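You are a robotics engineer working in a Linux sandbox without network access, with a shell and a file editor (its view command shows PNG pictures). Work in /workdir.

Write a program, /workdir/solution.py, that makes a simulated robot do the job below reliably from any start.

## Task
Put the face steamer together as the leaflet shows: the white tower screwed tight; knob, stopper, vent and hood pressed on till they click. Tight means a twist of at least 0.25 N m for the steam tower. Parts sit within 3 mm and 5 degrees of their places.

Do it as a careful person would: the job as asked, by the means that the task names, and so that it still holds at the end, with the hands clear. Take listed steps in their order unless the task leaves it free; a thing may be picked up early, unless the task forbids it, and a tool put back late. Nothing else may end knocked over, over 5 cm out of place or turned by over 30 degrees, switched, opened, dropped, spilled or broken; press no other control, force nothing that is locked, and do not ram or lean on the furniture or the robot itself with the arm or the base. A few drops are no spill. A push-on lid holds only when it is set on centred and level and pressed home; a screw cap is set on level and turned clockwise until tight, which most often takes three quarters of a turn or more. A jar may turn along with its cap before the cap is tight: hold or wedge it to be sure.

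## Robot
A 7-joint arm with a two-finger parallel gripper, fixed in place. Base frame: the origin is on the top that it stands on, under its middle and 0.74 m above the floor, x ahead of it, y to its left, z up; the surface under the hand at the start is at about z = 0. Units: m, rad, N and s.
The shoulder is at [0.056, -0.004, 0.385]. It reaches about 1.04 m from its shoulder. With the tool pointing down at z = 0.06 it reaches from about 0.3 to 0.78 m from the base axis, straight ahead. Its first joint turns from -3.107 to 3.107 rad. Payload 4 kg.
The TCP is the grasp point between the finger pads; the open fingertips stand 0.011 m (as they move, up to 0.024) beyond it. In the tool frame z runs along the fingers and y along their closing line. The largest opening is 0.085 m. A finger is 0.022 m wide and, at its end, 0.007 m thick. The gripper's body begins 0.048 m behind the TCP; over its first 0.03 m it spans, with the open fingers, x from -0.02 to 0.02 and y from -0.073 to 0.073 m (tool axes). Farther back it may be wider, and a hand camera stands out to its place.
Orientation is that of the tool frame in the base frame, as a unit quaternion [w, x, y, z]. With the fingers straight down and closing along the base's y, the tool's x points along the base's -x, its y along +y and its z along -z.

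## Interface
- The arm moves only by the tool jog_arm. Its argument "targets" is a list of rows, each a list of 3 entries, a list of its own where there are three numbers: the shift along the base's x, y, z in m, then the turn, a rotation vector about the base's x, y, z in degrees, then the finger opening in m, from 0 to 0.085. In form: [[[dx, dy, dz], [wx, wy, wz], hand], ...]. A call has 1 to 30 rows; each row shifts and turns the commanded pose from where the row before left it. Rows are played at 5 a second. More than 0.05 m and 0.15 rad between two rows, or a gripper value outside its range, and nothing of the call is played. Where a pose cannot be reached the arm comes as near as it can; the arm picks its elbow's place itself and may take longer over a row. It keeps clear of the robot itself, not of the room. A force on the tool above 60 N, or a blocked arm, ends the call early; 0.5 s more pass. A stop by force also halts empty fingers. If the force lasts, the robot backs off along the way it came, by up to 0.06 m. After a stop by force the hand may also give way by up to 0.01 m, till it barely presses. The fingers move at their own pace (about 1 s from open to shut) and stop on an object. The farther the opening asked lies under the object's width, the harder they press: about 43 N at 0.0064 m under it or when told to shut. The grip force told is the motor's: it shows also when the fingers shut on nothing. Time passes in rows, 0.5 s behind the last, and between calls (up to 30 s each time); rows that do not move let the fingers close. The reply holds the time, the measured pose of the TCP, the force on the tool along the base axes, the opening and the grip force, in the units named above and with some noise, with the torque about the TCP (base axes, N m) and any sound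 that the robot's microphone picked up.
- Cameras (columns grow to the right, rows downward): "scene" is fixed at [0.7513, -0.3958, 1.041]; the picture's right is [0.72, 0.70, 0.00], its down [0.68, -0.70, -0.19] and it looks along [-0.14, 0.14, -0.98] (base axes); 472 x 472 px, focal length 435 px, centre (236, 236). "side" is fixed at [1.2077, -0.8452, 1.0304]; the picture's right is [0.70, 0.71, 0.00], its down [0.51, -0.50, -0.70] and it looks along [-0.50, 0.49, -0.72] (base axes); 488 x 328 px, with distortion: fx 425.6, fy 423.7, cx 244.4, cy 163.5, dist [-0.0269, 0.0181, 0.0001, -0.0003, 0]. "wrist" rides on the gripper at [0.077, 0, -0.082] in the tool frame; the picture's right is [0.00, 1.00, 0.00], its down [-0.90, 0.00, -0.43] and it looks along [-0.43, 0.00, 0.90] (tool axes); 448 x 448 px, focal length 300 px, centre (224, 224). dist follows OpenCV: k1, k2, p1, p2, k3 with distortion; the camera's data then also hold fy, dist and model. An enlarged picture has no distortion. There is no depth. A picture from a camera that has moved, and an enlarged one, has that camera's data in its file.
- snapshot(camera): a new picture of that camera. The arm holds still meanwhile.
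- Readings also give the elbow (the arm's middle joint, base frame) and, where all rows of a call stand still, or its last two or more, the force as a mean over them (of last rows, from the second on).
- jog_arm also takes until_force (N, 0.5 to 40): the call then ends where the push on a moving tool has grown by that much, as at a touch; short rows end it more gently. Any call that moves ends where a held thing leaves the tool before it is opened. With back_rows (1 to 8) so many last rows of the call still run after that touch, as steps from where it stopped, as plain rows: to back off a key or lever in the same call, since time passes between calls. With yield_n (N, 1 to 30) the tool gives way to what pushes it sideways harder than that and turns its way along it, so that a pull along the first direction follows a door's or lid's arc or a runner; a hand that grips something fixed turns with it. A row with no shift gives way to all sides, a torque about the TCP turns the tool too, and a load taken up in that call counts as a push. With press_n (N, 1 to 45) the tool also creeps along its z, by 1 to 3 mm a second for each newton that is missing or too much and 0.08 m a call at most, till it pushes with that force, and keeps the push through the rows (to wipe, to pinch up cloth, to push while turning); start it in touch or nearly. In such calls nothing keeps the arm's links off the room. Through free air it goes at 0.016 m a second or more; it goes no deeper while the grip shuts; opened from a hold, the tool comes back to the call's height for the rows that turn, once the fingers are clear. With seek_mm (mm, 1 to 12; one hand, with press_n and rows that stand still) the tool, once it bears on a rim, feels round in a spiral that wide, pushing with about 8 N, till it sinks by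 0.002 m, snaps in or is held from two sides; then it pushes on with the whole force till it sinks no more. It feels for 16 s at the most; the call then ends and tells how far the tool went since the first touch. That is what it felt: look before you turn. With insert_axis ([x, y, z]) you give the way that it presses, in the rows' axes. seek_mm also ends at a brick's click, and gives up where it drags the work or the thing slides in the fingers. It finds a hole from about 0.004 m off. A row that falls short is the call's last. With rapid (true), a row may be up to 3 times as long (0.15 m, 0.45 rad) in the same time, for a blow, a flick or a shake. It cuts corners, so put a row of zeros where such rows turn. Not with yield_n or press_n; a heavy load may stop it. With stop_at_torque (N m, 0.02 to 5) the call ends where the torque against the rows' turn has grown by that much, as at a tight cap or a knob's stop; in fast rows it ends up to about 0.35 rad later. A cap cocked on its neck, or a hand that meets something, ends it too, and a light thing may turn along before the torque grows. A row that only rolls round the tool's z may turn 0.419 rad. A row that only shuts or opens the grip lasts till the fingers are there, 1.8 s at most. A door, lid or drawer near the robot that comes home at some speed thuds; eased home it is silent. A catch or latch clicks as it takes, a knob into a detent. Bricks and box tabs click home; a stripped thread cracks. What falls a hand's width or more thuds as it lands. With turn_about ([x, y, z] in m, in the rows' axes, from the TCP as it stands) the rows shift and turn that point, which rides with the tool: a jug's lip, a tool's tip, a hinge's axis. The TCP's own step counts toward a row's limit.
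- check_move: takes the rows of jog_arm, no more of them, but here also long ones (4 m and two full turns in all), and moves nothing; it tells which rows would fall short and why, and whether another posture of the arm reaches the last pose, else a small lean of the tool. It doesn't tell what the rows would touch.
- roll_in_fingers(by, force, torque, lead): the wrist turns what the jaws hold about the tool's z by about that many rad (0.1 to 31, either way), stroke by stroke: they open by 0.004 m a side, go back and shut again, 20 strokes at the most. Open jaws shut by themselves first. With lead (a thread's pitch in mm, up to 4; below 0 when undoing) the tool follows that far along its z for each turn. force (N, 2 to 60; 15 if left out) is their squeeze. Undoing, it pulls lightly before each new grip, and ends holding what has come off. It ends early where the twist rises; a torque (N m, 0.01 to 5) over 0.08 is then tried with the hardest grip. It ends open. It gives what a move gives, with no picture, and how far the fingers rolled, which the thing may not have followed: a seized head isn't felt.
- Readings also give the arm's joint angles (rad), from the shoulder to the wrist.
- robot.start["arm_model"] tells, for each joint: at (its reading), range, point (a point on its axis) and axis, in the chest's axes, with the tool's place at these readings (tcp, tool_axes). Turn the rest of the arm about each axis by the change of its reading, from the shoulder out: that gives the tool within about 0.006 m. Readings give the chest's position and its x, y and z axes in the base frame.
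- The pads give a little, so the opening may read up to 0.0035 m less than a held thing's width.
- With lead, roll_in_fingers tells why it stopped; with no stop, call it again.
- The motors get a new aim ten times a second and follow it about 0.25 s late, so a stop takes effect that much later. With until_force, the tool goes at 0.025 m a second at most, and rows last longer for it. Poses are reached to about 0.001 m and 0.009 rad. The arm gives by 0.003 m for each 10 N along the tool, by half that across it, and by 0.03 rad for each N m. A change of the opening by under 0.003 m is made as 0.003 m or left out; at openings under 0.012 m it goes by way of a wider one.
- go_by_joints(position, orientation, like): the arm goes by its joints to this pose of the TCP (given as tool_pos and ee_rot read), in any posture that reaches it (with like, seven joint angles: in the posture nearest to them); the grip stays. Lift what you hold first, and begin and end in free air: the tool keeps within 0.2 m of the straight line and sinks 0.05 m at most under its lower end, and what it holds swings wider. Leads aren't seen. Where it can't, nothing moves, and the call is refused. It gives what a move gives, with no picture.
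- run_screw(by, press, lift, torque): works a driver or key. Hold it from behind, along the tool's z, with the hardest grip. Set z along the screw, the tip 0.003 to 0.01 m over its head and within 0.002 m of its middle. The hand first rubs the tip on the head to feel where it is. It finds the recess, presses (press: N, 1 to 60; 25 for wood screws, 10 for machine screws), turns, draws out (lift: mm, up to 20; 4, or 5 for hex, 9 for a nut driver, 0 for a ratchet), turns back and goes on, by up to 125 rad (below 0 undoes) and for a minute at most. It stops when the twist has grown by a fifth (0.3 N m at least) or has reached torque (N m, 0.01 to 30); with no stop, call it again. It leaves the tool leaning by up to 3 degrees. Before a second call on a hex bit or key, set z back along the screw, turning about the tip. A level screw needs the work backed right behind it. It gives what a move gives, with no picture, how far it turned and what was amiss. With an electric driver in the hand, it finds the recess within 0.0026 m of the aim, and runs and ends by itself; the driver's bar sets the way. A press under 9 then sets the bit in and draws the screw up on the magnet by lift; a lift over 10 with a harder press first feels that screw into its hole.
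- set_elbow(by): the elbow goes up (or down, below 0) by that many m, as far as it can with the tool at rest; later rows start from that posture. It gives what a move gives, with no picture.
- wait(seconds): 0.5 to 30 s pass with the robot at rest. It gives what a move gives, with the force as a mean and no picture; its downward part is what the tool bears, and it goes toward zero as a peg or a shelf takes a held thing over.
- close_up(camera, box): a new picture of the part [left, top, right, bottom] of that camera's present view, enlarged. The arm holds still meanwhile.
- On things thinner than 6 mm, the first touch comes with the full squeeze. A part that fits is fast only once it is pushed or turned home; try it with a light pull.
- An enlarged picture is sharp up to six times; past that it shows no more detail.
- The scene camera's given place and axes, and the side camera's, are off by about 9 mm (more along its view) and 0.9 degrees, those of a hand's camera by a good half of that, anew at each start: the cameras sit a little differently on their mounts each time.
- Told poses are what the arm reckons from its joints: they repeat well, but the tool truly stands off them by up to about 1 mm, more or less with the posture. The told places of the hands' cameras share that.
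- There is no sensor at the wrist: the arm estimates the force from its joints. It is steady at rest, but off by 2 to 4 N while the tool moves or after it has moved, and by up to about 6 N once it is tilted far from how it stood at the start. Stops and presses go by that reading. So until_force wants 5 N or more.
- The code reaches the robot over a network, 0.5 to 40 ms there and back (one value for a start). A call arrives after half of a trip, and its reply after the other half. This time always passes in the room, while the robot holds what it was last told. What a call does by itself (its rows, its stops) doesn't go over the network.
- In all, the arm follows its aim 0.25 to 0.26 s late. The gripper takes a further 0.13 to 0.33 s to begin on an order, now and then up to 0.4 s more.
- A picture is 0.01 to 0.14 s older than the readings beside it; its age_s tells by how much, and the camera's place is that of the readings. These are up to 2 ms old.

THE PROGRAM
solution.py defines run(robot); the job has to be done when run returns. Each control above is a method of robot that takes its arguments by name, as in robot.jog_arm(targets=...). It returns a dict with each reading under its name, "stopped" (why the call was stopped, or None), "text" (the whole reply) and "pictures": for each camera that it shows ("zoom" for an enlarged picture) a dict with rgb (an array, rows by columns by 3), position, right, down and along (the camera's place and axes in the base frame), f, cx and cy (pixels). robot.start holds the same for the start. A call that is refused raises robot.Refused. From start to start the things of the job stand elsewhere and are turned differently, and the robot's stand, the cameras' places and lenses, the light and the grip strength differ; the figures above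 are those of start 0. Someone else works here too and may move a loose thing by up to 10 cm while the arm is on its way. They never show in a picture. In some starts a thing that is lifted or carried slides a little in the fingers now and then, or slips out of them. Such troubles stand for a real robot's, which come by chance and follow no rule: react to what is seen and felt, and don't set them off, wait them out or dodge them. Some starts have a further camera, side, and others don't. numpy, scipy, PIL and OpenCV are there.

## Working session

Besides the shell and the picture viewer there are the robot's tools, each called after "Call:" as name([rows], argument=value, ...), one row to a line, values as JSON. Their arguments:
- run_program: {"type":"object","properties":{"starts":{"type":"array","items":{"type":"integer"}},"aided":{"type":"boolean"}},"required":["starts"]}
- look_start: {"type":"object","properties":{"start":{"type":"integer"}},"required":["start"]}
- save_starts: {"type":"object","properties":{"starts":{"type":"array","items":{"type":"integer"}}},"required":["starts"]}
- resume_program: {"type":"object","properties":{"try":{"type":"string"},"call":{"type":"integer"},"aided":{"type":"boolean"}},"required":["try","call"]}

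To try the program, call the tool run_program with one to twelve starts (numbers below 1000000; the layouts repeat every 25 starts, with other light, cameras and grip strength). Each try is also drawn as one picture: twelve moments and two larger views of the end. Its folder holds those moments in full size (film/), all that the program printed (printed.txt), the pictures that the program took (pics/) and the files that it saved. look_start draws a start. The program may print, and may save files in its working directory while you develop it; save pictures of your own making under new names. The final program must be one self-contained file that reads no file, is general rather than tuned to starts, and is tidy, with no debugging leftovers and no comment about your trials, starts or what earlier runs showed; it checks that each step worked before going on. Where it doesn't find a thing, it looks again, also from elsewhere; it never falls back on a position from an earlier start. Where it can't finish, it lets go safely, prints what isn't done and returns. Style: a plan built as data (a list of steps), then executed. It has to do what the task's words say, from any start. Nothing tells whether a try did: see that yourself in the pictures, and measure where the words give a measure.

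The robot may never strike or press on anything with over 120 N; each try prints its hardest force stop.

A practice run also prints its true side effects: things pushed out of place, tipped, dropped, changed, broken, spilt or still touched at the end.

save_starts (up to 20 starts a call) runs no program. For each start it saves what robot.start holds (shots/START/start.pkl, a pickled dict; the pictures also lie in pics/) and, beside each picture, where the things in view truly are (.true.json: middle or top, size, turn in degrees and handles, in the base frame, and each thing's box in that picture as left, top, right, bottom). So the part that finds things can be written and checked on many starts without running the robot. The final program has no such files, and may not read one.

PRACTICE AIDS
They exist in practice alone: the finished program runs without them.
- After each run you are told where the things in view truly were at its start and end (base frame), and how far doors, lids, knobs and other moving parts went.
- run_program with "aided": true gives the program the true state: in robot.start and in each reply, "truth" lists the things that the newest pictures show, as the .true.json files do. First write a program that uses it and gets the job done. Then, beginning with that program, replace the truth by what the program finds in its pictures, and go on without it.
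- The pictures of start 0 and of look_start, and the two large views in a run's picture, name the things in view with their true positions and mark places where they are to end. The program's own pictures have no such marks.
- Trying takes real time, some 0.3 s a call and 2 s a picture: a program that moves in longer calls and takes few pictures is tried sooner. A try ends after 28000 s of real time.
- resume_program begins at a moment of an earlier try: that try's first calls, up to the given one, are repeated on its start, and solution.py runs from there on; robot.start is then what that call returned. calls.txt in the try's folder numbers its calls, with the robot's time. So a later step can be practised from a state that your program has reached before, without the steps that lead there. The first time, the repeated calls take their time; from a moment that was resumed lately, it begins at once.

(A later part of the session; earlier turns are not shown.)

```bash
cd /workdir; cat w/src/5_cell.py
```

```text
# ------------------------------------------------------------------------------------- planning

# A grasp is the tool's pose in a part's frame, with the jaws' gaps on the part and on the way to it.
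Grasp = namedtuple("Grasp", "tool closed opened cost")
# A reach is the tool's pose on a part, how far the hand comes straight down to it, and where it
# passes over everything on the table before that.
Reach = namedtuple("Reach", "cost part grasp tool rise over")
# Ways round to a goal: at which radius, and how much of its lean the tool keeps meanwhile.
DETOURS = ((None, 1), (0.4, 1), (0.3, 1), (0.55, 1), (0.45, 0))
STRIDE = np.array([0.7, 0.2, 0.15, 0.5, 0.5, 1.6])  # the most that one hop changes of each polar number
FITTING_LEANS = (0, -5, 5, -10, 10, -18, 18, -30, 30)
ANY_LEANS = FITTING_LEANS + tuple(sign * lean for lean in (45, 60, 72, 90, 108, 120, 135, 150, 172)
                                  for sign in (1, -1))


def first(ways):
    """The first of these that is not None."""
    return next(filter(None, ways), None)


def grasps(name, leans, fitting=False):
    """Ways to hold a part. Each may be turned round the part's axis."""
    hold, top = HOLDS[name], SHAPES[name].height
    for lean, depth, side, extra in itertools.product(np.multiply(leans, DEG), (0.01, 0.004),
                                                      (1, -1) if hold.offset else (1,), (0.018, 0.01)):
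        inset = 0.011 * abs(np.sin(lean)) + depth * abs(np.cos(lean))
        if np.cos(lean) > -0.01:
            height = (hold.fitting if fitting else max(hold.low, top - FINGER_REACH)) + inset
        else:
            height = min(hold.high, top - 0.003, FINGER_REACH) - inset
        if hold.low - 0.003 <= height <= hold.high + 0.003:
            R = tool_axes(0, lean)
            tool = Pose([0, side * hold.offset, height] - R[:, 2] * (fingertip(hold.width) - depth), R)
            yield Grasp(tool, hold.width, hold.width + extra, 0.3 * (depth < 0.01) + 0.4 * (extra < 0.018))


def releasing(name, tool):
    """The grasp with which a part is set down, when the tool has this pose in the part's frame."""
    hold = HOLDS[name]
    return Grasp(tool, hold.width, hold.width + hold.play, 0)


def pushes(gap, height):
    """Ways to set the fingertips on a part at this height."""
    for lean in np.multiply(FITTING_LEANS, DEG):
        R = tool_axes(0, lean)
        yield Grasp(Pose(UP * height - R[:, 2] * fingertip(gap), R), gap, gap, 2 * abs(lean))


def spun(pose, angle):
    """A round part's pose, turned about its own axis."""
    return Pose(pose.p, pose.R @ about_z(angle))


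def spins(pose):
    """The turns about a part's axis at which the jaws close level, or nearly so."""
    if abs(pose.R[2, 2]) > 0.95:
        return np.arange(0, 360, 15) * DEG
    return np.arctan2(pose.R[2, 1], pose.R[2, 0]) + np.add.outer([0, 180], [0, -15, 15, -30, 30]).ravel() * DEG


def viewpoint(target, heading, lean, distance):
    """The tool pose whose camera looks at a point from this far."""
    R = tool_axes(bearing(target) + heading, lean)
    return Pose(target - R @ (CAMERA.R[:, 2] * distance + CAMERA.p), R)


def lifted(tool, rise):
    return from_polar(to_polar(tool) + np.r_[0, 0, rise, 0, 0, 0])


def stations(start, end, fewest=0):
    """Poses from one set of polar numbers to another, a hop apart, without the first."""
    count = max(fewest, int(np.ceil((abs(end - start) / STRIDE).max() - 0.01)))
    return [from_polar(polar) for polar in np.linspace(start, end, count + 1)[1:]]


def hop_costs(starts, ends):
    """What it costs to go straight from each posture for one pose to each for another."""
    halfway = linkage((starts[:, None] + ends).reshape(-1, 7) / 2)[2].p
    stray = norm(halfway - (linkage(starts[0])[2].p + linkage(ends[0])[2].p) / 2)
    return 0.1 * norm(starts[:, None] - ends) ** 2 + 200 * stray.reshape(len(starts), -1) ** 2


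class Cell:
    """What is known to stand where, and moves that keep clear of it."""

    def __init__(self, arm):
        self.arm, self.things = arm, {}
        self.held = self.in_hand = None
        self.tuck = 0  # under the lamps, 1 or -1: the elbow is kept low, on the right or the left
        self.dead_ends = []  # poses that the arm has failed to get to

    def others(self, *names):
        return [thing for name, thing in self.things.items() if name not in names]

    def carried(self):
        """The part in the hand, at its present pose."""
        if self.held:
            self.held.pose = self.arm.tool.times(self.in_hand)
        return self.held

    def distance(self, points, ignore=(), table=True):
        """How far each point is from the table, the robot's foot and the things, up to 4 cm."""
        column = np.maximum(norm((points - SHOULDER)[:, :2]) - 0.06, points[:, 2] - 0.46)
        distance = np.minimum(np.minimum(column, box_distance(points, *STAND)), 0.04)
        for thing in self.others(*ignore):
            near = (norm(points - thing.centre) < thing.shape.size + 0.04) | (thing.name == "leaflet")
            if near.any():
                distance[near] = np.minimum(distance[near], thing.distance(points[near]))
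        return np.minimum(distance, points[:, 2]) if table else distance

    @property
    def ceiling(self):
        """The height at which something passes over anything on the table."""
        return max(SHAPES["tank"].height, SHAPES["base"].height) + 0.015

    def room(self, tool, gap, ignore=(), over=None):
        """The room to spare round the hand; fingers right over `over` don't count."""
        points, on_finger = hand_skin(round(gap / MM))
        points = tool.out(points)
        room = self.distance(points, ignore) - np.where(on_finger, 0.001, 0.006)
        if over is not None and over.tilt < 0.3:
            aside = norm((points - over.pose.p)[:, :2]) > over.shape.radius + 0.004
            room = room[aside | (points[:, 2] < 0.02)]
        return room.min()

    def arm_room(self, joints):
        """For rows of postures, the room between the arm and the things, lamps, wall and joint stops."""
        shoulder, elbow, wrist = linkage(joints)[0][1::2]
        forearm = np.linspace(elbow, wrist, 10)
        shell = forearm[2:, :, None] + LINK_RADIUS * np.vstack([np.eye(3), -np.eye(3)])
        room = self.distance(shell.reshape(-1, 3)).reshape(shell.shape[:3]).min((0, 2)) - 0.005
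        links = np.vstack([np.linspace(shoulder, elbow, 8)[2:], forearm])
        room = np.minimum(room, norm((links - MAST)[..., :2]).min(0) - MAST_RADIUS - LINK_RADIUS)
        if "leaflet" in self.things:
            wall = self.things["leaflet"].pose
            x, y, z = wall.into(links).T
            beyond = np.maximum(Leaflet.WALL - LAMP_REACH - y, 0)
            under = np.maximum(LAMP_HEIGHT - z, (LAMP_HEIGHT + beyond - z) / 2 ** 0.5)
            gaps = np.dstack([under, LAMP_GAP - abs(x - wall.into(SHOULDER)[0])])
            lamps = norm(gaps.clip(0)) + gaps.max(2).clip(None, 0) - 0.02 * self.arm.bumps
            room = np.minimum(room, np.minimum(lamps, Leaflet.WALL - 0.03 - y).min(1) - LINK_RADIUS)
        return np.minimum(room, (JOINT_LIMITS - abs(joints)).min(1))

    def strain(self, tool):
        """How awkward a pose is for the arm, wherever its elbow is; infinite out of reach."""
        span = norm(wrist_at(tool) - SHOULDER)
        if not WRIST_RANGE[0] <= span <= WRIST_RANGE[1] or tool.R[2, 2] > -0.2:
            return np.inf
        sideways, outward, twist = to_polar(tool)[3:]
        return (np.hypot(sideways, outward) + 0.5 * abs(sideways) + 0.12 * (twist - 0.4 * self.tuck) ** 2
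                + 6 * max(0, span - 0.7, 0.285 - span))

    def posture_costs(self, tool, then=()):
        """The postures for a pose and what each costs, if the arm is then jogged through more poses."""
        joints = postures(tool)
        passed = np.vstack([joints, *foresee(joints, then)])
        room = self.arm_room(passed).reshape(-1, len(joints)).min(0)
        # Where a joint is straight and the one beside it stands across, the arm loses a way to move.
        nimble = np.hypot(np.sin(passed[:, [1, 5]]), np.cos(passed[:, [2, 4]])).reshape(-1, len(joints), 2)
        costs = (20 * np.maximum(0.03 - room, 0) + 0.6 * (SWINGS - 0.45 * self.tuck) ** 2 + 0.2 * (BENDS < 0)
                 + np.maximum(abs(joints[:, 4]) - 1.6, 0) + 3 * np.maximum(0.5 - nimble.min((0, 2)), 0))
        return joints, np.where(room >= 0, costs, np.inf)

    def reaches(self, parts, holds, placing=False):
        """Ways to bring the hand down to any of these parts, or to set one there; cheapest first."""
        ways = [(part, grasp, spun(part.pose, angle).times(grasp.tool))
                for grasp in holds for part in parts for angle in spins(part.pose)]
        waiting = sorted((self.strain(tool) + grasp.cost, index) for index, (_, grasp, tool) in enumerate(ways))
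        ready = []
        for cost, index in waiting + [(np.inf, None)]:
            while ready and ready[0][0] <= cost:
                yield heapq.heappop(ready)[2]
            if cost == np.inf:
                return
            reach = self.checked_reach(cost, *ways[index], placing)
            if reach:
                heapq.heappush(ready, (reach.cost, index, reach))

    def checked_reach(self, cost, part, grasp, tool, placing):
        """A reach, with what it costs more for lack of room; None if hand or arm don't fit."""
        lowest = tool.out(hand_skin(round(grasp.closed / MM))[0])[:, 2].min()
        if lowest < 0.001:
            return None
        rise = 0.03 if placing else max(0.035, part.skin[:, 2].max() + 0.015 - lowest)
        ignore, over = ((part.name,), part) if placing else ((), None)
        room = self.room(tool, grasp.closed, (part.name,), over)
        for lift in np.linspace(0, rise, 4):
            if room < 0 or self.strain(tool.shifted(UP * lift)) == np.inf:
                return None
            room = min(room, self.room(tool.shifted(UP * lift), grasp.opened, ignore, over))
        lowest = min(lowest, part.skin[:, 2].min()) if placing else lowest
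        high = lifted(tool, max(rise, self.ceiling - lowest))
        if room < 0 or any(separation(high, pose) < 0.01 for pose in self.dead_ends):
            return None
        cost += 200 * max(0, 0.005 - room) + self.posture_costs(high, blend(high, tool, 0.1))[1].min()
        return Reach(cost, part, grasp, tool, rise, high) if cost < np.inf else None

    def best_reach(self, parts, holds, placing=False):
        return first(self.reaches(parts, holds, placing))

    def best_pick(self, part, holds, onward):
        """The way to take a part that costs least together with the onward move; or None."""
        best, tried = None, set()
        for reach in self.reaches([part], holds):
            if best and reach.cost >= best.cost:
                break
            key = reach.grasp.tool.p.tobytes(), reach.grasp.tool.R.tobytes()
            then = key not in tried and onward(reach.grasp)
            tried.add(key)
            if then and not (best and reach.cost + then.cost >= best.cost):
                best = reach._replace(cost=reach.cost + then.cost)
        return best

    def room_in_transit(self, tool):
        ignore = [self.held.name] if self.held else []
        room = self.room(tool, max(self.arm.gap, self.arm.grip), ignore)
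        if self.held:
            skin = tool.times(self.in_hand).out(self.held.shape.skin[::3])
            room = min(room, self.distance(skin, ignore).min())
        return room

    def above_all(self, tool):
        """This pose, raised till the hand and its load would pass over anything on the table."""
        points = hand_skin(round(min(self.arm.gap, self.arm.grip) / MM))[0]
        if self.held:
            points = np.vstack([points, self.in_hand.out(self.held.shape.skin)])
        return lifted(tool, max(0, self.ceiling - tool.out(points)[:, 2].min()))

    def arm_passes(self, start, end):
        """Whether the arm has room from one posture to another, and the tool goes nearly straight."""
        joints = between(start, end)
        places, room = linkage(joints)[2].p, self.arm_room(joints)
        stray = places - np.linspace(places[0], places[-1], len(places))
        return room.min() >= min(0, room[0]) - 0.005 and norm(stray).max() < 0.15 and stray[:, 2].min() > -0.04

    def best_way(self, choices):
        """The cheapest way that the arm can take through one posture of each choice; or None."""
        hops = [hop_costs(starts, ends) + costs for (starts, _), (ends, costs) in zip(choices, choices[1:])]
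        for _ in range(25):
            picks, totals = np.zeros((1, 1), int), np.zeros(1)
            for hop in hops:
                sums = totals[:, None] + hop
                picks, totals = np.c_[picks[sums.argmin(0)], np.arange(hop.shape[1])], sums.min(0)
            if totals.min() == np.inf:
                break
            picks = picks[totals.argmin()]
            way = [joints[pick] for (joints, _), pick in zip(choices, picks)]
            for index, hop in enumerate(hops):
                if not self.arm_passes(way[index], way[index + 1]):
                    hop[picks[index], picks[index + 1]] = np.inf
                    break
            else:
                return way
        return None

    def route(self, goal, then=()):
        """Postures that lead up, round and down to the goal, clear of everything; or None."""
        aim, arrival = self.arm.aim, self.posture_costs(goal, then)
        if arrival[1].min() == np.inf:
            return None
        present = next(foresee(self.arm.joints, [aim]))[None], None
        at_ends = min(0.005, self.room_in_transit(aim), self.room_in_transit(goal)) - 0.002
        lowest = [to_polar(self.above_all(tool)) for tool in (aim, goal)]
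        for wanted, (radius, leaning), height, fewest in itertools.product(
                (0.014, 0.007), DETOURS, np.arange(0.12, 0.4, 0.04), (0, 3)):
            start, end = (np.r_[polar[:2], max(polar[2], height), polar[3:]] for polar in lowest)
            detour = [np.r_[polar[0], radius, polar[2], polar[3:5] * leaning, polar[5]]
                      for polar in (start, end) if radius]
            corners = [start] + detour + [end]
            up, down = stations(to_polar(aim), start), stations(end, to_polar(goal))
            across = [tool for a, b in zip(corners, corners[1:]) for tool in stations(a, b, fewest)]
            tools = (up + across + down)[:-1]
            needs = [at_ends] * len(up) + [wanted] * len(across) + [at_ends] * (len(down) + 1)
            if all(self.room_in_transit(tool) >= need for tool, need in zip(tools, needs)):
                way = self.best_way([present, *map(self.posture_costs, tools), arrival])
                if way and all(self.room_in_transit(tool) >= need for a, b, need in zip(way, way[1:], needs)
                               for tool in tool_path(a, b)):
                    return way
        return None

    def rise(self):
        """Lift the hand over everything on the table, as far as the elbow has room for that."""
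        poses = blend(self.arm.aim, self.above_all(self.arm.aim), 0.02)
        room = self.arm_room(np.array(list(foresee(self.arm.joints, poses))))
        self.arm.move(poses[:2 + np.cumprod(room[2:] >= min(0, room[0])).sum()])

    def travel(self, goal, then=()):
        """Go to a pose in free air, in a posture that suits the poses that are to follow."""
        self.rise()
        self.dead_ends.append(goal)
        way = self.route(goal, then)
        if way is None:
            raise Setback("there is no clear way for the arm")
        self.arm.go(way)
        self.dead_ends.pop()

    def approach(self, reach, then=()):
        self.travel(reach.over, blend(reach.over, reach.tool, 0.05) + list(then))
```

```bash
cd /workdir; cat w/src/6_survey.py
```

```text
# ------------------------------------------------------------------------------------- finding things

DRAWN_IN = (0.27, 0.285)  # a radius and height at which the arm can turn, whatever stands where
CALIBRATION_VIEWS = ((-130, 0), (-65, 0), (0, 25), (0, -10), (65, 0), (130, 0))
MOUNT_SPREAD = np.repeat([0.006, 0.012], 3)
MOVE_LIMIT = 0.13  # how far away a thing is looked for first when it has left its place


def fit_mount(base, views):
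    """Move the base and the views' camera till they agree, first with each view's own fit of the base."""
    start, shown = base.pose, []
    for view in views:
        trial = Thing("base", start)
        for _, shift in best_shifts(trial, view, [], 0.03, 0.002, count=1):
            trial.pose = start.shifted(shift)
        refine(trial, [view], [], ROUGH, COARSE)
        shown.append(view.project(trial.skin[::9]))

    def misses(steps):
        views[0].mount[:] = steps[:6] * MOUNT_SPREAD
        move = ON_TABLE @ steps[6:]
        base.pose = Pose(start.p + move[:3], turn(move[3:]) @ start.R)
        pixels = [view.project(base.skin[::9]) for view in views]
        return np.r_[steps, np.subtract(pixels, shown).ravel() / 3]

    misses(least_squares(misses, np.zeros(12), loss="soft_l1").x)
    refine(base, views, [], ON_TABLE, COARSE + FINE, MOUNT_SPREAD)


class Survey(Cell):
    """Finding the things and keeping track of them. `lost` names those whose place is not known."""

    def __init__(self, arm):
        super().__init__(arm)
        self.lost, self.seen_at = set(LOOKS), []
        self.look_alikes = {name: [] for name in LOOKS}
        self.calibrated = False

    @property
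    def free(self):
        """How a fit may move a thing; till the camera is calibrated, its height is unsure too."""
        return ON_TABLE if self.calibrated else ROUGH

    def look(self, at=None, size=None):
        self.carried()
        return self.arm.look("wrist", at, size)

    def present(self, *names):
        return self.others(*self.lost, *names)

    def loose(self):
        """The names of the things that should stand on the table, apart from the leaflet."""
        return [name for name in LOOKS if name not in SHAPES["base"].fittings
                and not (self.held and self.held.name == name) and (self.calibrated or name == "base")]

    def masks(self, name):
        """The corners of the known things, which hide the table where this one is looked for."""
        bodies = [thing.skin for thing in self.present(name)]
        if name != "base" and "base" not in self.lost:
            base = self.things["base"]
            bodies += [base.pose.out(place + fitting.skin) for place, fitting in base.shape.fittings.values()]
        return bodies

    def scan(self, thorough=()):
        """Take a picture, check the things that should show in it, and look for the others."""
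        view = self.look()
        for name in [name for name in self.loose() if name in self.lost or not self.track(name, view)]:
            self.spot(name, view, name in thorough)
        return view

    def track(self, name, view):
        """Whether a picture shows a thing at its place; if it should but doesn't, the thing is lost."""
        thing, others = self.things[name], self.present(name)
        trial = Thing(name, thing.pose)
        refine(trial, [view], others, ON_TABLE, COARSE)
        edges, share = edge_match(trial, view, others)
        edges *= edges > 0.6 or colour_match(trial, view, others) > 0.35
        if share > 0.45 and norm(thing.centre - view.eye.p) < 0.42:
            if edges > 0.4:
                thing.pose = trial.pose
            elif edges < 0.27:
                self.lost.add(name)
        return share > 0.15 and edges > 0.4

    def spot(self, name, view, thorough):
        """Look for a thing in a picture, and note its pose if an enlarged picture bears it out."""
        last, looks, hand = self.things.get(name), LOOKS[name], self.arm.bodies("wrist")
        count = {GREY: 8, WHITE: 4}.get(looks.paint, 3)
        places = hints(view, name, view.uncovered(self.masks(name) + hand), self.middle, count)
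        if thorough and name != "base" and "base" not in self.lost:  # it may have fallen on the base
            base = self.things["base"]
            top = (1 - view.uncovered([base.skin])) * view.uncovered(hand)
            places += [place for place in hints(view, name, top, base.pose.out(UP * base.shape.NECK), count)
                       if base.distance(place[None] - UP * 0.005) < 0]
        if name not in self.lost:
            places = [place for place in places if norm((place - last.centre)[:2]) < MOVE_LIMIT]
        tilts = looks.tilts if thorough else [round(last.tilt / DEG) if last else looks.tilts[0]]
        tried, known = [], [] if thorough else self.look_alikes[name]
        for score, thing in candidates(view, name, places, tilts, self.present(name), self.free):
            if score < (0.28 if name in self.lost else 0.42) or len(tried) > 1 + thorough:
                return
            if all(norm(thing.centre - place) > 0.008 for place in tried + known):
                tried.append(thing.centre)
                if self.confirm(thing):
                    self.things[name] = thing
                    self.lost.discard(name)
                    self.seen_at.append(thing.centre)
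                    return

    def confirm(self, thing):
        """Fit a thing's pose in an enlarged picture; returns whether it is that thing."""
        view, others = self.look(thing.centre, 1.3 * thing.shape.size), self.present(thing.name)
        refine(thing, [view], others, self.free, COARSE + FINE)
        edges, share = edge_match(thing, view, others)
        if edges < 0.4 and share > 0.6:
            self.look_alikes[thing.name].append(thing.centre)
        needed = {GREY: 0.55, WHITE: 0.5}.get(LOOKS[thing.name].paint, 0.44) + 0.25 * (1 - share)
        return edges > needed and share > 0.5

    def vantage(self, target, turned):
        """A pose from which the camera sees a place, best on the side given by `turned`; or None."""
        tools = [(heading, viewpoint(target, heading, lean, 0.29)) for heading, lean in itertools.product(
            np.arange(-150, 151, 30) * DEG, np.array([0, 15, -12, -25, 30, 45, 60]) * DEG)]
        tools.sort(key=lambda entry: self.strain(entry[1]) + 0.4 * abs(entry[0] - turned))
        return self.first_in_reach(self.above_all(tool) for _, tool in tools)

    def first_in_reach(self, tools):
        return first(tool for tool in tools if self.strain(tool) < np.inf
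                     and self.room_in_transit(tool) > 0.02 and self.route(tool))

    def places_for(self, name):
        """Where to look for a thing: round its last place, where the scene camera hints, everywhere."""
        last = self.things.get(name)
        if last:
            yield last.centre * [1, 1, 0]
        for _ in range(2):
            view, robot = self.arm.look("scene"), self.arm.bodies("scene")
            self.align(view, robot)
            yield from hints(view, name, view.uncovered(self.masks(name) + robot), self.middle, 4)
        grid = self.middle + level_grid(0.5, 0.5, 0.1).reshape(-1, 3)
        grid = grid[(norm(grid - self.middle) < 0.55) & (self.distance(grid + UP * 0.01, table=False) > 0)]
        yield from sorted(grid, key=lambda place: norm(place - (last.centre if last else self.middle)))

    def find(self, name, rounds=((False, 0.0), (True, 1.5))):
        """A thing at its present place; it is looked for if it is lost."""
        for thorough, turned in rounds if name in self.lost else ():
            views, thorough = [], thorough or name in self.things
            for place in self.places_for(name):
                if not any(view.shows(view.project(place), 70) and norm(view.eye.p - place) < 0.38
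                           and not view.behind_hand(place[None])[0] for view in views):
                    tool = self.vantage(place, turned)
                    if tool is not None:
                        self.travel(tool)
                        views.append(self.scan([name] * thorough))
                    if name not in self.lost:
                        return self.things[name]
        if name in self.lost:
            raise Setback(f"the {name} can't be found")
        return self.things[name]

    def look_round(self):
        """Draw the hand in, facing the work, and find the leaflet and the things from there."""
        arm, scene = self.arm, self.arm.look("scene")
        self.middle = scene.at_height(scene.middle, 0)
        shots = [(scene, arm.bodies("scene"))]
        side, _, _, _, _, twist = to_polar(arm.tool)
        arm.move(blend(arm.aim, from_polar([side, *DRAWN_IN, 0, 0, twist]), 0.025))
        twists = np.linspace(1, -1, 4) * np.copysign(2.1, arm.joints[6])
        self.travel(from_polar([bearing(self.middle), *DRAWN_IN, 0, 0, twists[0]]))
        for twist in twists:
            self.travel(from_polar([bearing(self.middle), 0.38, 0.27, 0, -20 * DEG, twist]))
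            shots.append((self.scan() if "base" in self.lost else self.look(), arm.bodies("wrist")))
        shots.append((arm.look("scene"), arm.bodies("scene")))
        if "base" in self.lost:
            self.place_leaflet(shots)
        self.find("base")
        self.place_leaflet(shots)
        self.calibrate()
        for name in self.loose():
            with contextlib.suppress(Setback):
                self.find(name)
        self.place_leaflet(shots)

    def align(self, view, robot):
        """Set the scene camera's place right by the known things that the robot doesn't hide."""
        clear = view.uncovered(robot)
        shifts = [shift for thing in self.present("leaflet") if view.read(clear, thing.skin).mean() > 0.7
                  for _, shift in best_shifts(thing, view, [], 0.045, 0.003, count=1)]
        if shifts:
            view.mount[:3] -= np.median(shifts, 0) @ view.told.R

    def place_leaflet(self, shots):
        """Find the leaflet in these pictures, the first and last of them from the scene camera."""
        views, things = [view for view, _ in shots], self.present("leaflet")
        self.align(*shots[0])
        self.align(*shots[-1])
        signs = [leaflet_signs(view, view.uncovered(bodies + [thing.skin for thing in things]))
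                 for view, bodies in shots]
        self.things["leaflet"] = find_leaflet(views, signs, self.middle)
        shoulder, middle = self.things["leaflet"].pose.into(np.array([SHOULDER, self.middle]))
        self.tuck = np.sign(middle[0] - shoulder[0]) * (shoulder[1] > Leaflet.WALL - LAMP_REACH)

    def calibrate(self):
        """Find how the hand's camera really sits, from pictures of the base from several sides."""
        for _ in range(4):
            base, views = self.find("base"), []
            target = base.pose.p * [1, 1, 0] + UP * 0.05
            for heading, lean in CALIBRATION_VIEWS:
                tool = self.first_in_reach(
                    viewpoint(target, share * heading * DEG, (lean + more) * DEG, 0.23)
                    for more in (0, 12, -12, 24, -24) for share in (1, 0.7))
                if tool is not None:
                    self.travel(tool)
                    views.append(self.look(target, 0.125))
            base.pose = Pose(target * [1, 1, 0], base.pose.R)
            if len(views) > 2:
                fit_mount(base, views)
                self.calibrated = all(edge_match(base, view, [])[0] > 0.45 for view in views)
            if self.calibrated:
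                return
            self.arm.mounts["wrist"][:] = 0
            self.lost.add("base")
        raise Setback("the hand's camera can't be calibrated")
```

```bash
cd /workdir; sed -n 1,300p w/src/7_job.py
```

```text
# ------------------------------------------------------------------------------------- the job

# A step of the leaflet: the part, its seat on the base, the height of its foot (mm) when the hand lets
# go of it and when it is home, how it is made fast, and for a push the jaws' gap and the height on
# the part (mm) at which the fingertips bear.
Step = namedtuple("Step", "part seat let_go home finish gap bear", defaults=(0, 0))
PLAN = [
    Step("knob", SteamerBase.SHAFT, 56.5, 53.6, "click", 0, 16),
    Step("filter", SteamerBase.NECK, 63, 28, "push", 0, 58),
    Step("seal", SteamerBase.NECK, 69, 52, "ease", 44.5, 8),
    Step("tower", SteamerBase.NECK, 66, 60, "screw"),
    Step("cup", SteamerBase.NECK, 112, 112, "rest"),
    Step("wick", SteamerBase.NECK, 118.5, 116, "rest"),
    Step("tank", SteamerBase.WELL, 28, 28, "rest"),
    Step("stopper", SteamerBase.WELL, 112.5, 111, "click", 0, 19.9),
    Step("vent", SteamerBase.NECK, 123.5, 122, "click", 0, 35),
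    Step("hood", SteamerBase.NECK, 128, 127, "click", 63, 30),
]
TIGHT = 0.4  # N m; more than is asked for, since the arm only estimates it
STROKE_STEP = 2 * np.pi / 64
ATTEMPTS = 10


class Stopovers:
    """Bare places where a part can be set down: upright, on its side, and upside down.

    A place of a later kind is of use only if the part can be got from it to the kind before.
    """

    def __init__(self, cell, name, places):
        side = min(LOOKS[name].tilts, key=lambda tilt: abs(tilt - 90))
        self.cell, self.name, self.holds = cell, name, list(grasps(name, ANY_LEANS))
        self.kinds = [[resting(name, place, tilt * DEG, bearing(place) + heading * DEG)
                       for place in places for heading in range(0, 360, step)]
                      for tilt, step in ((0, 360), (side, 45), (180, 360))]
        self.picks, self.drops = {}, {}

    def way_up(self, part, kind):
        """The best way to take the part so that it can be set on a place of this kind; or None."""
        if (part, kind) not in self.picks:
            self.picks[part, kind] = self.cell.best_pick(
                part, self.holds, lambda grasp: self.way_down(grasp, kind))
        return self.picks[part, kind]

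    def way_down(self, grasp, kind):
        """A good way to set the part on a place of this kind, with the cost of all that follows."""
        key = grasp.tool.p.tobytes(), grasp.tool.R.tobytes(), kind
        if key not in self.drops:
            ways = self.cell.reaches(self.kinds[kind], [releasing(self.name, grasp.tool)], placing=True)
            if kind:
                ways = (way._replace(cost=way.cost + then.cost) for way in ways
                        for then in [self.way_up(way.part, kind - 1)] if then)
            self.drops[key] = min(itertools.islice(ways, 6 if kind else 1),
                                  key=lambda way: way.cost, default=None)
        return self.drops[key]


class Job(Survey):
    """The steps of the assembly."""

    first_fit = first_match = None  # how the held part showed when it was taken
    regrip = False  # whether it is to be set down and taken anew

    def assemble(self, step):
        """Do one step, going on after a setback from wherever the part then is."""
        for attempt in range(1, ATTEMPTS + 1):
            try:
                if step.part not in SHAPES["base"].fittings:
                    self.fetch(step)
                    self.insert(step)
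                getattr(self, step.finish)(step)
                self.check(step)
                return
            except Setback as setback:
                print(f"{step.part}: {setback}")
                self.back_off(step)
                if attempt == ATTEMPTS:
                    raise

    def back_off(self, step):
        """Lift the hand clear. A part that has left the fingers is expected right under them."""
        with contextlib.suppress(Setback):
            self.rise()
        if self.held and not self.arm.holding:
            part, self.held, self.arm.loaded = self.carried(), None, False
            if norm(self.things["base"].pose.into(part.pose.p)[:2] - step.seat[:2]) < 0.012:
                self.note_fitted(step, step.let_go)
            else:
                part.pose = resting(part.name, part.centre * [1, 1, 0], 0, 0).pose
                self.lost.add(part.name)

    def leave(self):
        """Set down whatever is still in the hand, and lift the hand clear."""
        with contextlib.suppress(Setback):
            if self.held:
                self.regrip = True
                self.put_down()
        with contextlib.suppress(Setback):
            if self.held:
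                self.arm.feel(-UP * self.carried().centre[2], 6, 0.004)
                self.let_go()
        with contextlib.suppress(Setback):
            self.rise()

    # ----- taking and laying down

    def seated(self, step, height):
        """The step's part as it would stand on its seat at this height (mm)."""
        return Thing(step.part, Pose(self.find("base").pose.out(np.r_[step.seat[:2], height * MM]), np.eye(3)))

    def present_grasp(self):
        return releasing(self.held.name, self.in_hand.inverse())

    def way_in(self, step, grasp):
        """The best way to set the part on its seat with this grasp, or None."""
        hold = HOLDS[step.part]
        fingers = grasp.tool.out(hand_skin(round(hold.width / MM))[0])
        if fingers[:, 2].min() < hold.fitting - 0.002 or grasp.tool.R[2, 2] > -0.8:
            return None
        return self.best_reach([self.seated(step, step.let_go)], [releasing(step.part, grasp.tool)], placing=True)

    def stopovers(self, name):
        """Bare places among the things where the part is easily reached."""
        view, radius = self.arm.look("scene"), SHAPES[name].size
        marked = view.detail * view.uncovered(self.arm.bodies("scene") + [self.things[name].skin])
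        border = cv2.convexHull(np.array(self.seen_at, np.float32)[:, :2].copy())
        places = []
        for away, side in itertools.product(np.arange(0.36, 0.67, 0.03), np.arange(-110, 111, 4) * DEG):
            place = SHOULDER * [1, 1, 0] + about_z(side)[:, 0] * away
            disc = place + np.vstack([ring_points(radius * share, 0.01, 0.01)[0] for share in (0.3, 0.7, 1.1)])
            room = self.distance(disc, (name,), table=False).min()
            if cv2.pointPolygonTest(border, place[:2].tolist(), False) > 0 and room > 0.01:
                places.append((10 * view.read(marked, disc).mean() - 30 * room
                               + norm(place - self.things[name].centre), place))
        chosen = []
        for _, place in sorted(places, key=lambda entry: entry[0]):
            if len(chosen) < 8 and all(norm(place - other) > 0.06 for other in chosen):
                chosen.append(place)
        return Stopovers(self, name, chosen)

    def choose_pick(self, step):
        """A way to take the part: to fit it if possible, else to set it where it can be taken better."""
        part = self.find(step.part)
        reach = self.best_pick(part, grasps(part.name, FITTING_LEANS, fitting=True),
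                               lambda grasp: self.way_in(step, grasp)) if part.tilt < 0.6 else None
        if not reach:
            stopovers = self.stopovers(part.name)
            reach = first(stopovers.way_up(part, kind) for kind in range(3))
        if not reach:
            self.lost.add(part.name)
            raise Setback("there is no way to take it")
        return reach

    def fetch(self, step):
        """Get the part into the hand, held so that it can be fitted."""
        self.find("base")
        for _ in range(4):
            if not self.held:
                self.pick(self.choose_pick(step))
            if not self.regrip and self.way_in(step, self.present_grasp()):
                return
            self.put_down()
        raise Setback("it can't be held so that it can be fitted")

    def pick(self, reach):
        arm, part, hold = self.arm, reach.part, HOLDS[reach.part.name]
        planned = part.centre
        arm.grip = reach.grasp.opened
        self.approach(reach)
        self.scan()
        if self.things[part.name] is not part or self.room(reach.tool, hold.width, (part.name,)) < -0.002:
            raise Setback("things have been moved")
        for rise in (reach.rise, 0):
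            arm.lower(self.hand_on(part, reach).shifted(UP * rise))
            if not self.sight(part, self.look_at(part)) or norm(part.centre - planned) > 0.012:
                self.lost.add(part.name)
                raise Setback("it is no longer where it was")
        arm.trim(self.hand_on(part, reach), 0.001)
        arm.set_grip(hold.width + 0.004)
        if not arm.close_on(hold.width, hold.squeeze) or not self.take_in_hand(part):
            arm.set_grip(reach.grasp.opened)
            self.lost.add(part.name)
            raise Setback("the fingers did not close on it as they should")
        arm.shift(UP * 0.03, 0.015)

    @staticmethod
    def hand_on(part, reach):
        """The tool's pose for a reach, now that the part's pose is known better."""
        tools = [spun(part.pose, angle).times(reach.grasp.tool) for angle in spins(part.pose)]
        return min(tools, key=lambda tool: norm(turn_between(tool.R, reach.tool.R)))

    def look_at(self, part):
        return self.look(part.centre, 1.3 * part.shape.size + 0.008)

    def sight(self, part, view, free=None):
        """Fit a standing or lying part's pose from close by; returns whether it is there."""
        if free is None:
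            free = ON_TABLE if part.tilt > 0.3 else freedom((10, 10, 0))
        others, fits = self.present(part.name), []
        near = best_shifts(part, view, others, 0.005, 0.001, unit(free[:3, :2].T), count=2)
        for shift, lengths in [(0, COARSE + FINE)] + [(shift, FINE) for _, shift in near]:
            trial = Thing(part.name, part.pose.shifted(shift))
            refine(trial, [view], others, free, lengths)
            fits.append((edge_match(trial, view, others)[0] - 0.03 * bool(fits), trial.pose))
        match, part.pose = max(fits, key=lambda fit: fit[0])
        return match > 0.3

    def take_in_hand(self, part):
        """Note how a part that has just been gripped sits in the hand; returns whether it is there."""
        tool, view, free = self.arm.tool, self.look_at(part), None
        if not HOLDS[part.name].offset:
            part.pose = part.pose.shifted(-tool.R[:, 1] * tool.into(part.centre)[1])
        if part.name == "wick":  # it is squeezed out of round, so its sides don't tell where it is
            free = freedom((5, 0, 0), axes=np.column_stack([np.cross(tool.R[:, 1], UP), tool.R[:, 1], UP]))
        if not self.sight(part, view, free):
            return False
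        self.lost.discard(part.name)
        self.held, self.in_hand, self.regrip = part, tool.inverse().times(part.pose), False
        self.first_match, pose = self.fit_in_hand(part.pose, view)
        self.first_fit = tool.inverse().times(pose)
        return True

    def fit_in_hand(self, pose, view):
        """How well, and at which pose near this one, a picture shows the part between the pads."""
        trial, others = Thing(self.held.name, pose), self.present(self.held.name)
        refine(trial, [view], others, freedom((3, 0, 3), (0, 4, 0), self.arm.tool.R), COARSE[2:] + FINE)
        return edge_match(trial, view, others)[0], trial.pose

    def check_hold(self):
        """Compare the part with how it looked when it was taken, and follow it if it has slid."""
        part, tool = self.carried(), self.arm.tool
        if not self.arm.holding:
            raise Setback("it has slipped out of the fingers")
        view, others = self.look_at(part), self.present(part.name)
        before = tool.times(self.first_fit)
        match, pose = self.fit_in_hand(before, view)
        pads = tool.out(UP * (fingertip(self.arm.gap) - 0.008))
        bar = max(match + 0.15, 0.85 * self.first_match)
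        for angle in np.array([0, -8, 8, -18, 18, -30, 30]) * DEG if match < 0.72 * self.first_match else ():
            trial = Thing(part.name, before.turned(tool.R[:, 1] * angle, pads))
            for _, shift in best_shifts(trial, view, others, 0.014, 0.0015, tool.R.T[::2], count=2):
                fit = self.fit_in_hand(trial.pose.shifted(shift), view)
                if fit[0] > max(match, bar):
                    match, pose = fit
        if match < 0.22:
            self.regrip = True
            raise Setback("it doesn't show in the fingers")
        points = view.edges(Thing(part.name, before), others, 300)[0]
        change = pose.times(before.inverse())
        slide = norm(view.project(change.out(points)) - view.project(points)) * view.pixel_size(part.centre)
        if slide.mean() > 0.001:
            part.pose = change.times(part.pose)
            self.in_hand, self.first_fit = tool.inverse().times(part.pose), tool.inverse().times(pose)
        if slide.mean() > 0.006:
            self.regrip = True
            raise Setback("it has slid in the fingers")

    def put_down(self):
        """Set the part in the hand on a bare place, upright if possible."""
        arm, part = self.arm, self.held
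        stopovers = self.stopovers(part.name)
        # A part that has slid up the fingers is let go just over the table.
        holds = [releasing(part.name, self.in_hand.inverse().shifted(UP * fall)) for fall in (0, 0.004, 0.01)]
        reach = first(stopovers.way_down(grasp, kind) for kind in range(3) for grasp in holds)
        if not reach:
            self.regrip = False
            raise Setback("there is no place to set it down")
        self.approach(reach)
        if not self.regrip:
            self.check_hold()
        reach = self.best_reach([reach.part], [self.present_grasp()], placing=True) or reach
        arm.follow(blend(arm.aim, reach.tool.shifted(UP * 0.008), 0.012), until_force=9)
        for _ in range(2):
            height = arm.tool.p[2] - reach.tool.p[2]
            if height > 0.004:
                arm.feel(-UP * (height + (0.003 if part.name == "wick" else 0.012)), 6)
        if self.regrip or abs(arm.tool.p[2] - reach.tool.p[2]) > 0.005:
            self.lost.add(part.name)
        try:
            self.let_go()
        finally:
            part.pose = Pose(np.r_[part.pose.p[:2], reach.part.pose.p[2]], reach.part.pose.R)

    def let_go(self):
        hold = HOLDS[self.carried().name]
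        self.held = None
        self.arm.set_grip(hold.width + hold.play)
        self.arm.shift(UP * 0.03, 0.015)
        self.rise()

    # ----- fitting

    def come_over(self, reach, then=()):
        """Bring the hand high over a seat, and see that the base is still there."""
        base = self.find("base")
        self.approach(reach, then)
        self.scan()
        if "base" in self.lost or self.things["base"] is not base:
```

```bash
cd /workdir; sed -n 300,570p w/src/7_job.py
```

```text
        if "base" in self.lost or self.things["base"] is not base:
            raise Setback("the base has been moved")

    def sight_seat(self, step):
        """Fit the base's pose from close by, round a seat."""
        base = self.things["base"]
        top = np.r_[step.seat[:2], base.shape.top_at(step.seat)]
        before = base.pose.out(top)
        view, others = self.look(before, max(0.055, 1.5 * SHAPES[step.part].radius)), self.present("base")
        refine(base, [view], others, freedom((5, 5, 0), (0, 0, 1)), COARSE[1:] + FINE)
        if edge_match(base, view, others)[0] < 0.35 or norm(base.pose.out(top) - before) > 0.006:
            self.lost.add("base")
            raise Setback("the base is no longer where it was")

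    def tool_over(self, step, reach, grasp, height):
        """The tool's pose, facing as in the reach, with the part over its seat at this height (mm)."""
        tool = self.seated(step, height).pose.times(grasp.tool)
        heading = turn_between(tool.R, reach.tool.R)[2]
        for _ in range(3):
            heading += turn_between(about_z(heading) @ tool.R, reach.tool.R)[2]
        return tool.turned(UP * heading, self.seated(step, height).pose.p)

    def foot_height(self):
        return self.carried().pose.p[2] / MM

    def insert(self, step):
        """Set the part in the hand on its seat, and let go of it."""
        arm, base = self.arm, SHAPES["base"]
        reach = self.way_in(step, self.present_grasp())
        self.come_over(reach)
        self.check_hold()
        if not self.way_in(step, self.present_grasp()):
            raise Setback("it has slid too far in the fingers")
        top = base.top_at(step.seat) / MM
        arm.lower(self.tool_over(step, reach, self.present_grasp(), top + 12))
        self.sight_seat(step)
        over = self.tool_over(step, reach, self.present_grasp(), top + 4)
        arm.lower(over)
        arm.trim(over)
        arm.clicked = False
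        firmest = float(np.clip(0.5 * arm.grip_force, 14, 26))
        for force, stuck_above in ((6, np.inf), (12, top - 3), (firmest, 0)):
            if self.foot_height() > step.let_go + 1.5:
                arm.feel(UP * (step.let_go - 3 - self.foot_height()) * MM, force)
            if self.foot_height() > max(step.let_go + 2, stuck_above):
                arm.press(12, 2, seek_mm=3)
                arm.press(2, 4)
        self.check_hold()
        if self.foot_height() > step.let_go + 2.5 or self.held.tilt > 9 * DEG:
            self.regrip = True
            raise Setback("it does not go onto its seat")
        height = max(self.foot_height(), step.home)
        self.note_fitted(step, height)
        self.let_go()

    def note_fitted(self, step, height):
        self.things.pop(step.part, None)
        SHAPES["base"].fittings[step.part] = (np.r_[step.seat[:2], height * MM], SHAPES[step.part])

    def rest(self, step):
        """A part that only rests on its seat needs nothing more."""

    def click(self, step):
        self.push(step)
        if not self.arm.clicked:
            raise Setback("it did not click")

    def come_to_push(self, step, reach):
        """Bring the fingertips just over a part that stands on its seat."""
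        self.rise()
        self.arm.grip = reach.grasp.opened
        self.come_over(reach)
        self.sight_seat(step)
        top = self.see_on_seat(step).skin[:, 2].max() / MM
        over = self.tool_over(step, reach, reach.grasp, top - step.bear + 5)
        self.arm.lower(over)
        self.arm.trim(over)

    def pushed_to(self, reach):
        """The height (mm) of the foot of the part on which the fingertips bear."""
        return self.arm.tool.times(reach.grasp.tool.inverse()).p[2] / MM

    def ways_to_push(self, step):
        holds = list(pushes(step.gap * MM, step.bear * MM))
        ways = self.reaches([self.seated(step, step.home)], holds, placing=True)
        best = first(ways)
        if not best:
            raise Setback("there is no way to press on it")
        across = (way for way in ways if abs(way.tool.R[:, 1] @ best.tool.R[:, 1]) < 0.3)
        return itertools.chain([best], itertools.islice(across, 1))

    def end_push(self, step, reach):
        self.arm.press(2, 5)
        height = self.pushed_to(reach)
        self.note_fitted(step, max(height, step.home))
        self.arm.shift(UP * 0.03, 0.015)
        if height > step.home + 2:
            raise Setback(f"it stands {height - step.home:.0f} mm too high")

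    def push(self, step):
        """Press on a part from above, harder and harder, till it clicks or is home."""
        arm, reach = self.arm, next(self.ways_to_push(step))
        self.come_to_push(step, reach)
        arm.feel(UP * (step.home - 5 - self.pushed_to(reach)) * MM, 6)
        for force in (15, 25, 35, 45):
            for _ in range(6):
                before = self.pushed_to(reach)
                arm.press(force)
                if before - self.pushed_to(reach) < 1.5:
                    break
            if self.pushed_to(reach) < step.home + 1.5 and (arm.clicked or step.finish == "push"):
                break
        else:
            arm.follow([arm.aim.shifted(-UP * depth * MM) for depth in (1, 2, 3, 3, 3)])
        self.end_push(step, reach)

    def ease(self, step):
        """Work a ring down its neck a little at a time, from two sides in turn so that it can't cock."""
        arm, ways = self.arm, list(self.ways_to_push(step))
        self.come_to_push(step, ways[0])
        height, force = self.pushed_to(ways[0]) - 5, 12
        for count, reach in zip(range(12), itertools.cycle(ways)):
            if count:
                self.approach(reach)
                over = self.tool_over(step, reach, reach.grasp, step.let_go + 4)
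                arm.lower(over)
                arm.trim(over)
            goal = height - 3.5 if height > step.home + 9 else step.home - 2
            arm.feel(UP * (goal - 0.3 * force - self.pushed_to(reach)) * MM, force)
            before, height = height, self.pushed_to(reach)
            if height < step.home + 1.5:
                break
            if before - height < 1:
                force = min(force + 7, 40)
        arm.press(force + 5)
        self.end_push(step, reach)

    def stroke(self, step):
        """The reach for a clockwise stroke with the fingers round the tower, and the poses along it."""
        tower, strokes = self.seated(step, step.home + 3), []
        for lean in FITTING_LEANS:
            grasp = releasing(step.part, next(grasps(step.part, [lean], fitting=True)).tool)
            tools = [spun(tower.pose, -index * STROKE_STEP).times(grasp.tool) for index in range(64)]
            ring = [self.checked_reach(self.strain(tool), tower, grasp, tool, True) for tool in tools]
            for start, count in itertools.product(range(64), (25, 18, 12, 8, 5)):
                arc = (ring + ring)[start:start + count]
                if all(arc):
                    strokes.append((max(reach.cost for reach in arc) + 25 / count, arc))
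            if any(cost < 2.3 for cost, _ in strokes):
                break
        if not strokes:
            raise Setback("there is no room to turn it")
        arc = min(strokes, key=lambda entry: entry[0])[1]
        return arc[0], [reach.tool for reach in arc]

    def screw(self, step):
        """Turn the tower clockwise, stroke by stroke and pressing down on it, till it is tight."""
        arm, hold = self.arm, HOLDS[step.part]
        reach, tools = self.stroke(step)
        arm.grip = hold.width + hold.play
        self.come_over(reach, tools[::-2][::-1])
        self.sight_seat(step)
        self.see_on_seat(step)
        turned, tight = 0.0, False
        while not tight and turned < 8 * np.pi:
            start = self.tool_over(step, reach, reach.grasp, step.home + 3)
            shift = start.p - tools[0].p
            arm.lower(start)
            arm.trim(start, 0.001)
            if not arm.close_on(hold.width, hold.squeeze):
                arm.set_grip(hold.width + hold.play)
                raise Setback("the fingers did not close on it")
            try:
                tight = self.twist([tool.shifted(shift) for tool in tools[1:]])
            finally:
                arm.press(2, 4)
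                arm.set_grip(hold.width + hold.play)
            done = [tool.shifted(shift) for tool in tools[:1 + closest(tools, arm.tool)]]
            turned += max(len(done), 3) * STROKE_STEP
            if not tight:
                arm.move(done[::-1])
                self.sight_seat(step)
        arm.shift(UP * 0.04, 0.015)
        if not tight:
            raise Setback("it does not get tight")
        self.note_fitted(step, step.home)

    def twist(self, tools):
        """One stroke through these poses; returns whether it ended with the tower tight."""
        arm = self.arm
        force = float(np.clip(0.4 * arm.grip_force, 12, 22))
        down = dict(press_n=force, insert_axis=[0, 0, -1])
        axis = self.seated(PLAN[3], 0).pose.p
        bias = []
        for _ in range(3):
            arm.press(force, 2)
            bias.append(arm.reading["wrist_torque"][2])
        offset = arm.aim.p - tools[0].p
        if not arm.follow([tool.shifted(offset) for tool in tools], stop_at_torque=0.35, **down):
            return False
        firm = []
        for _ in range(14):
            arm.follow([arm.aim.turned(-UP * 0.025, axis)] * 3, **down)
            firm.append(arm.reading["wrist_torque"][2] - np.mean(bias) > TIGHT)
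            if sum(firm[-6:]) == 4:
                return True
        return False

    # ----- checking

    def see_on_seat(self, step):
        """A fitted part at the height and tilt that a picture shows. If it isn't there, it is lost."""
        base, (place, _) = self.things["base"], SHAPES["base"].fittings.pop(step.part)
        expected = Thing(step.part, Pose(base.pose.out(place), np.eye(3)))
        view, others = self.look(expected.centre + UP * 0.005, 1.3 * expected.shape.size + 0.012), self.present()

        def fitted(pose):
            part = Thing(step.part, pose)
            refine(part, [view], others, freedom((0.5, 0.5, 2), (3, 3, 0)), COARSE[2:] + FINE)
            return edge_match(part, view, others)[0], part

        match, part = fitted(expected.pose)
        bar = match + 0.1
        rise = base.shape.top_at(step.seat) - place[2]
        for lean in level_grid(10 * DEG, 10 * DEG, 10 * DEG).reshape(-1, 3) if match < 0.66 else ():
            trial = Thing(step.part, expected.pose.turned(lean, expected.centre).shifted(UP * rise / 2))
            for _, shift in best_shifts(trial, view, others, rise / 2 + 0.003, 0.0015, np.array([UP, 0 * UP]), 1):
                fit = fitted(trial.pose.shifted(shift))
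                if fit[0] > max(match, bar):
                    match, part = fit
        if match < 0.35:
            self.things[step.part] = part
            self.lost.add(step.part)
            raise Setback("it is not on its seat")
        self.note_fitted(step, place[2] / MM)
        return part

    def check(self, step):
        """See that a part sits at its place. One that only rests there amiss is to be taken again."""
        self.rise()
        with contextlib.suppress(Setback):
            self.sight_seat(step)
        self.find("base")
        part = self.see_on_seat(step)
        if part.pose.p[2] / MM > step.home + 4 or part.tilt > 6 * DEG:
            if step.finish == "rest":
                del SHAPES["base"].fittings[step.part]
                self.things[step.part] = part
            raise Setback("it does not sit right")
        self.note_fitted(step, step.home)
        print(f"{step.part}: in place")


def run(robot):
    SHAPES["base"] = SteamerBase()
    job, steps = Job(Arm(robot)), list(PLAN)
    try:
        job.look_round()
        while steps:
            job.assemble(steps[0])
            steps.pop(0)
    except Setback as setback:
        print(f"Stopped: {setback}. Not fitted: {', '.join(step.part for step in steps)}.")
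    finally:
        job.leave()
```

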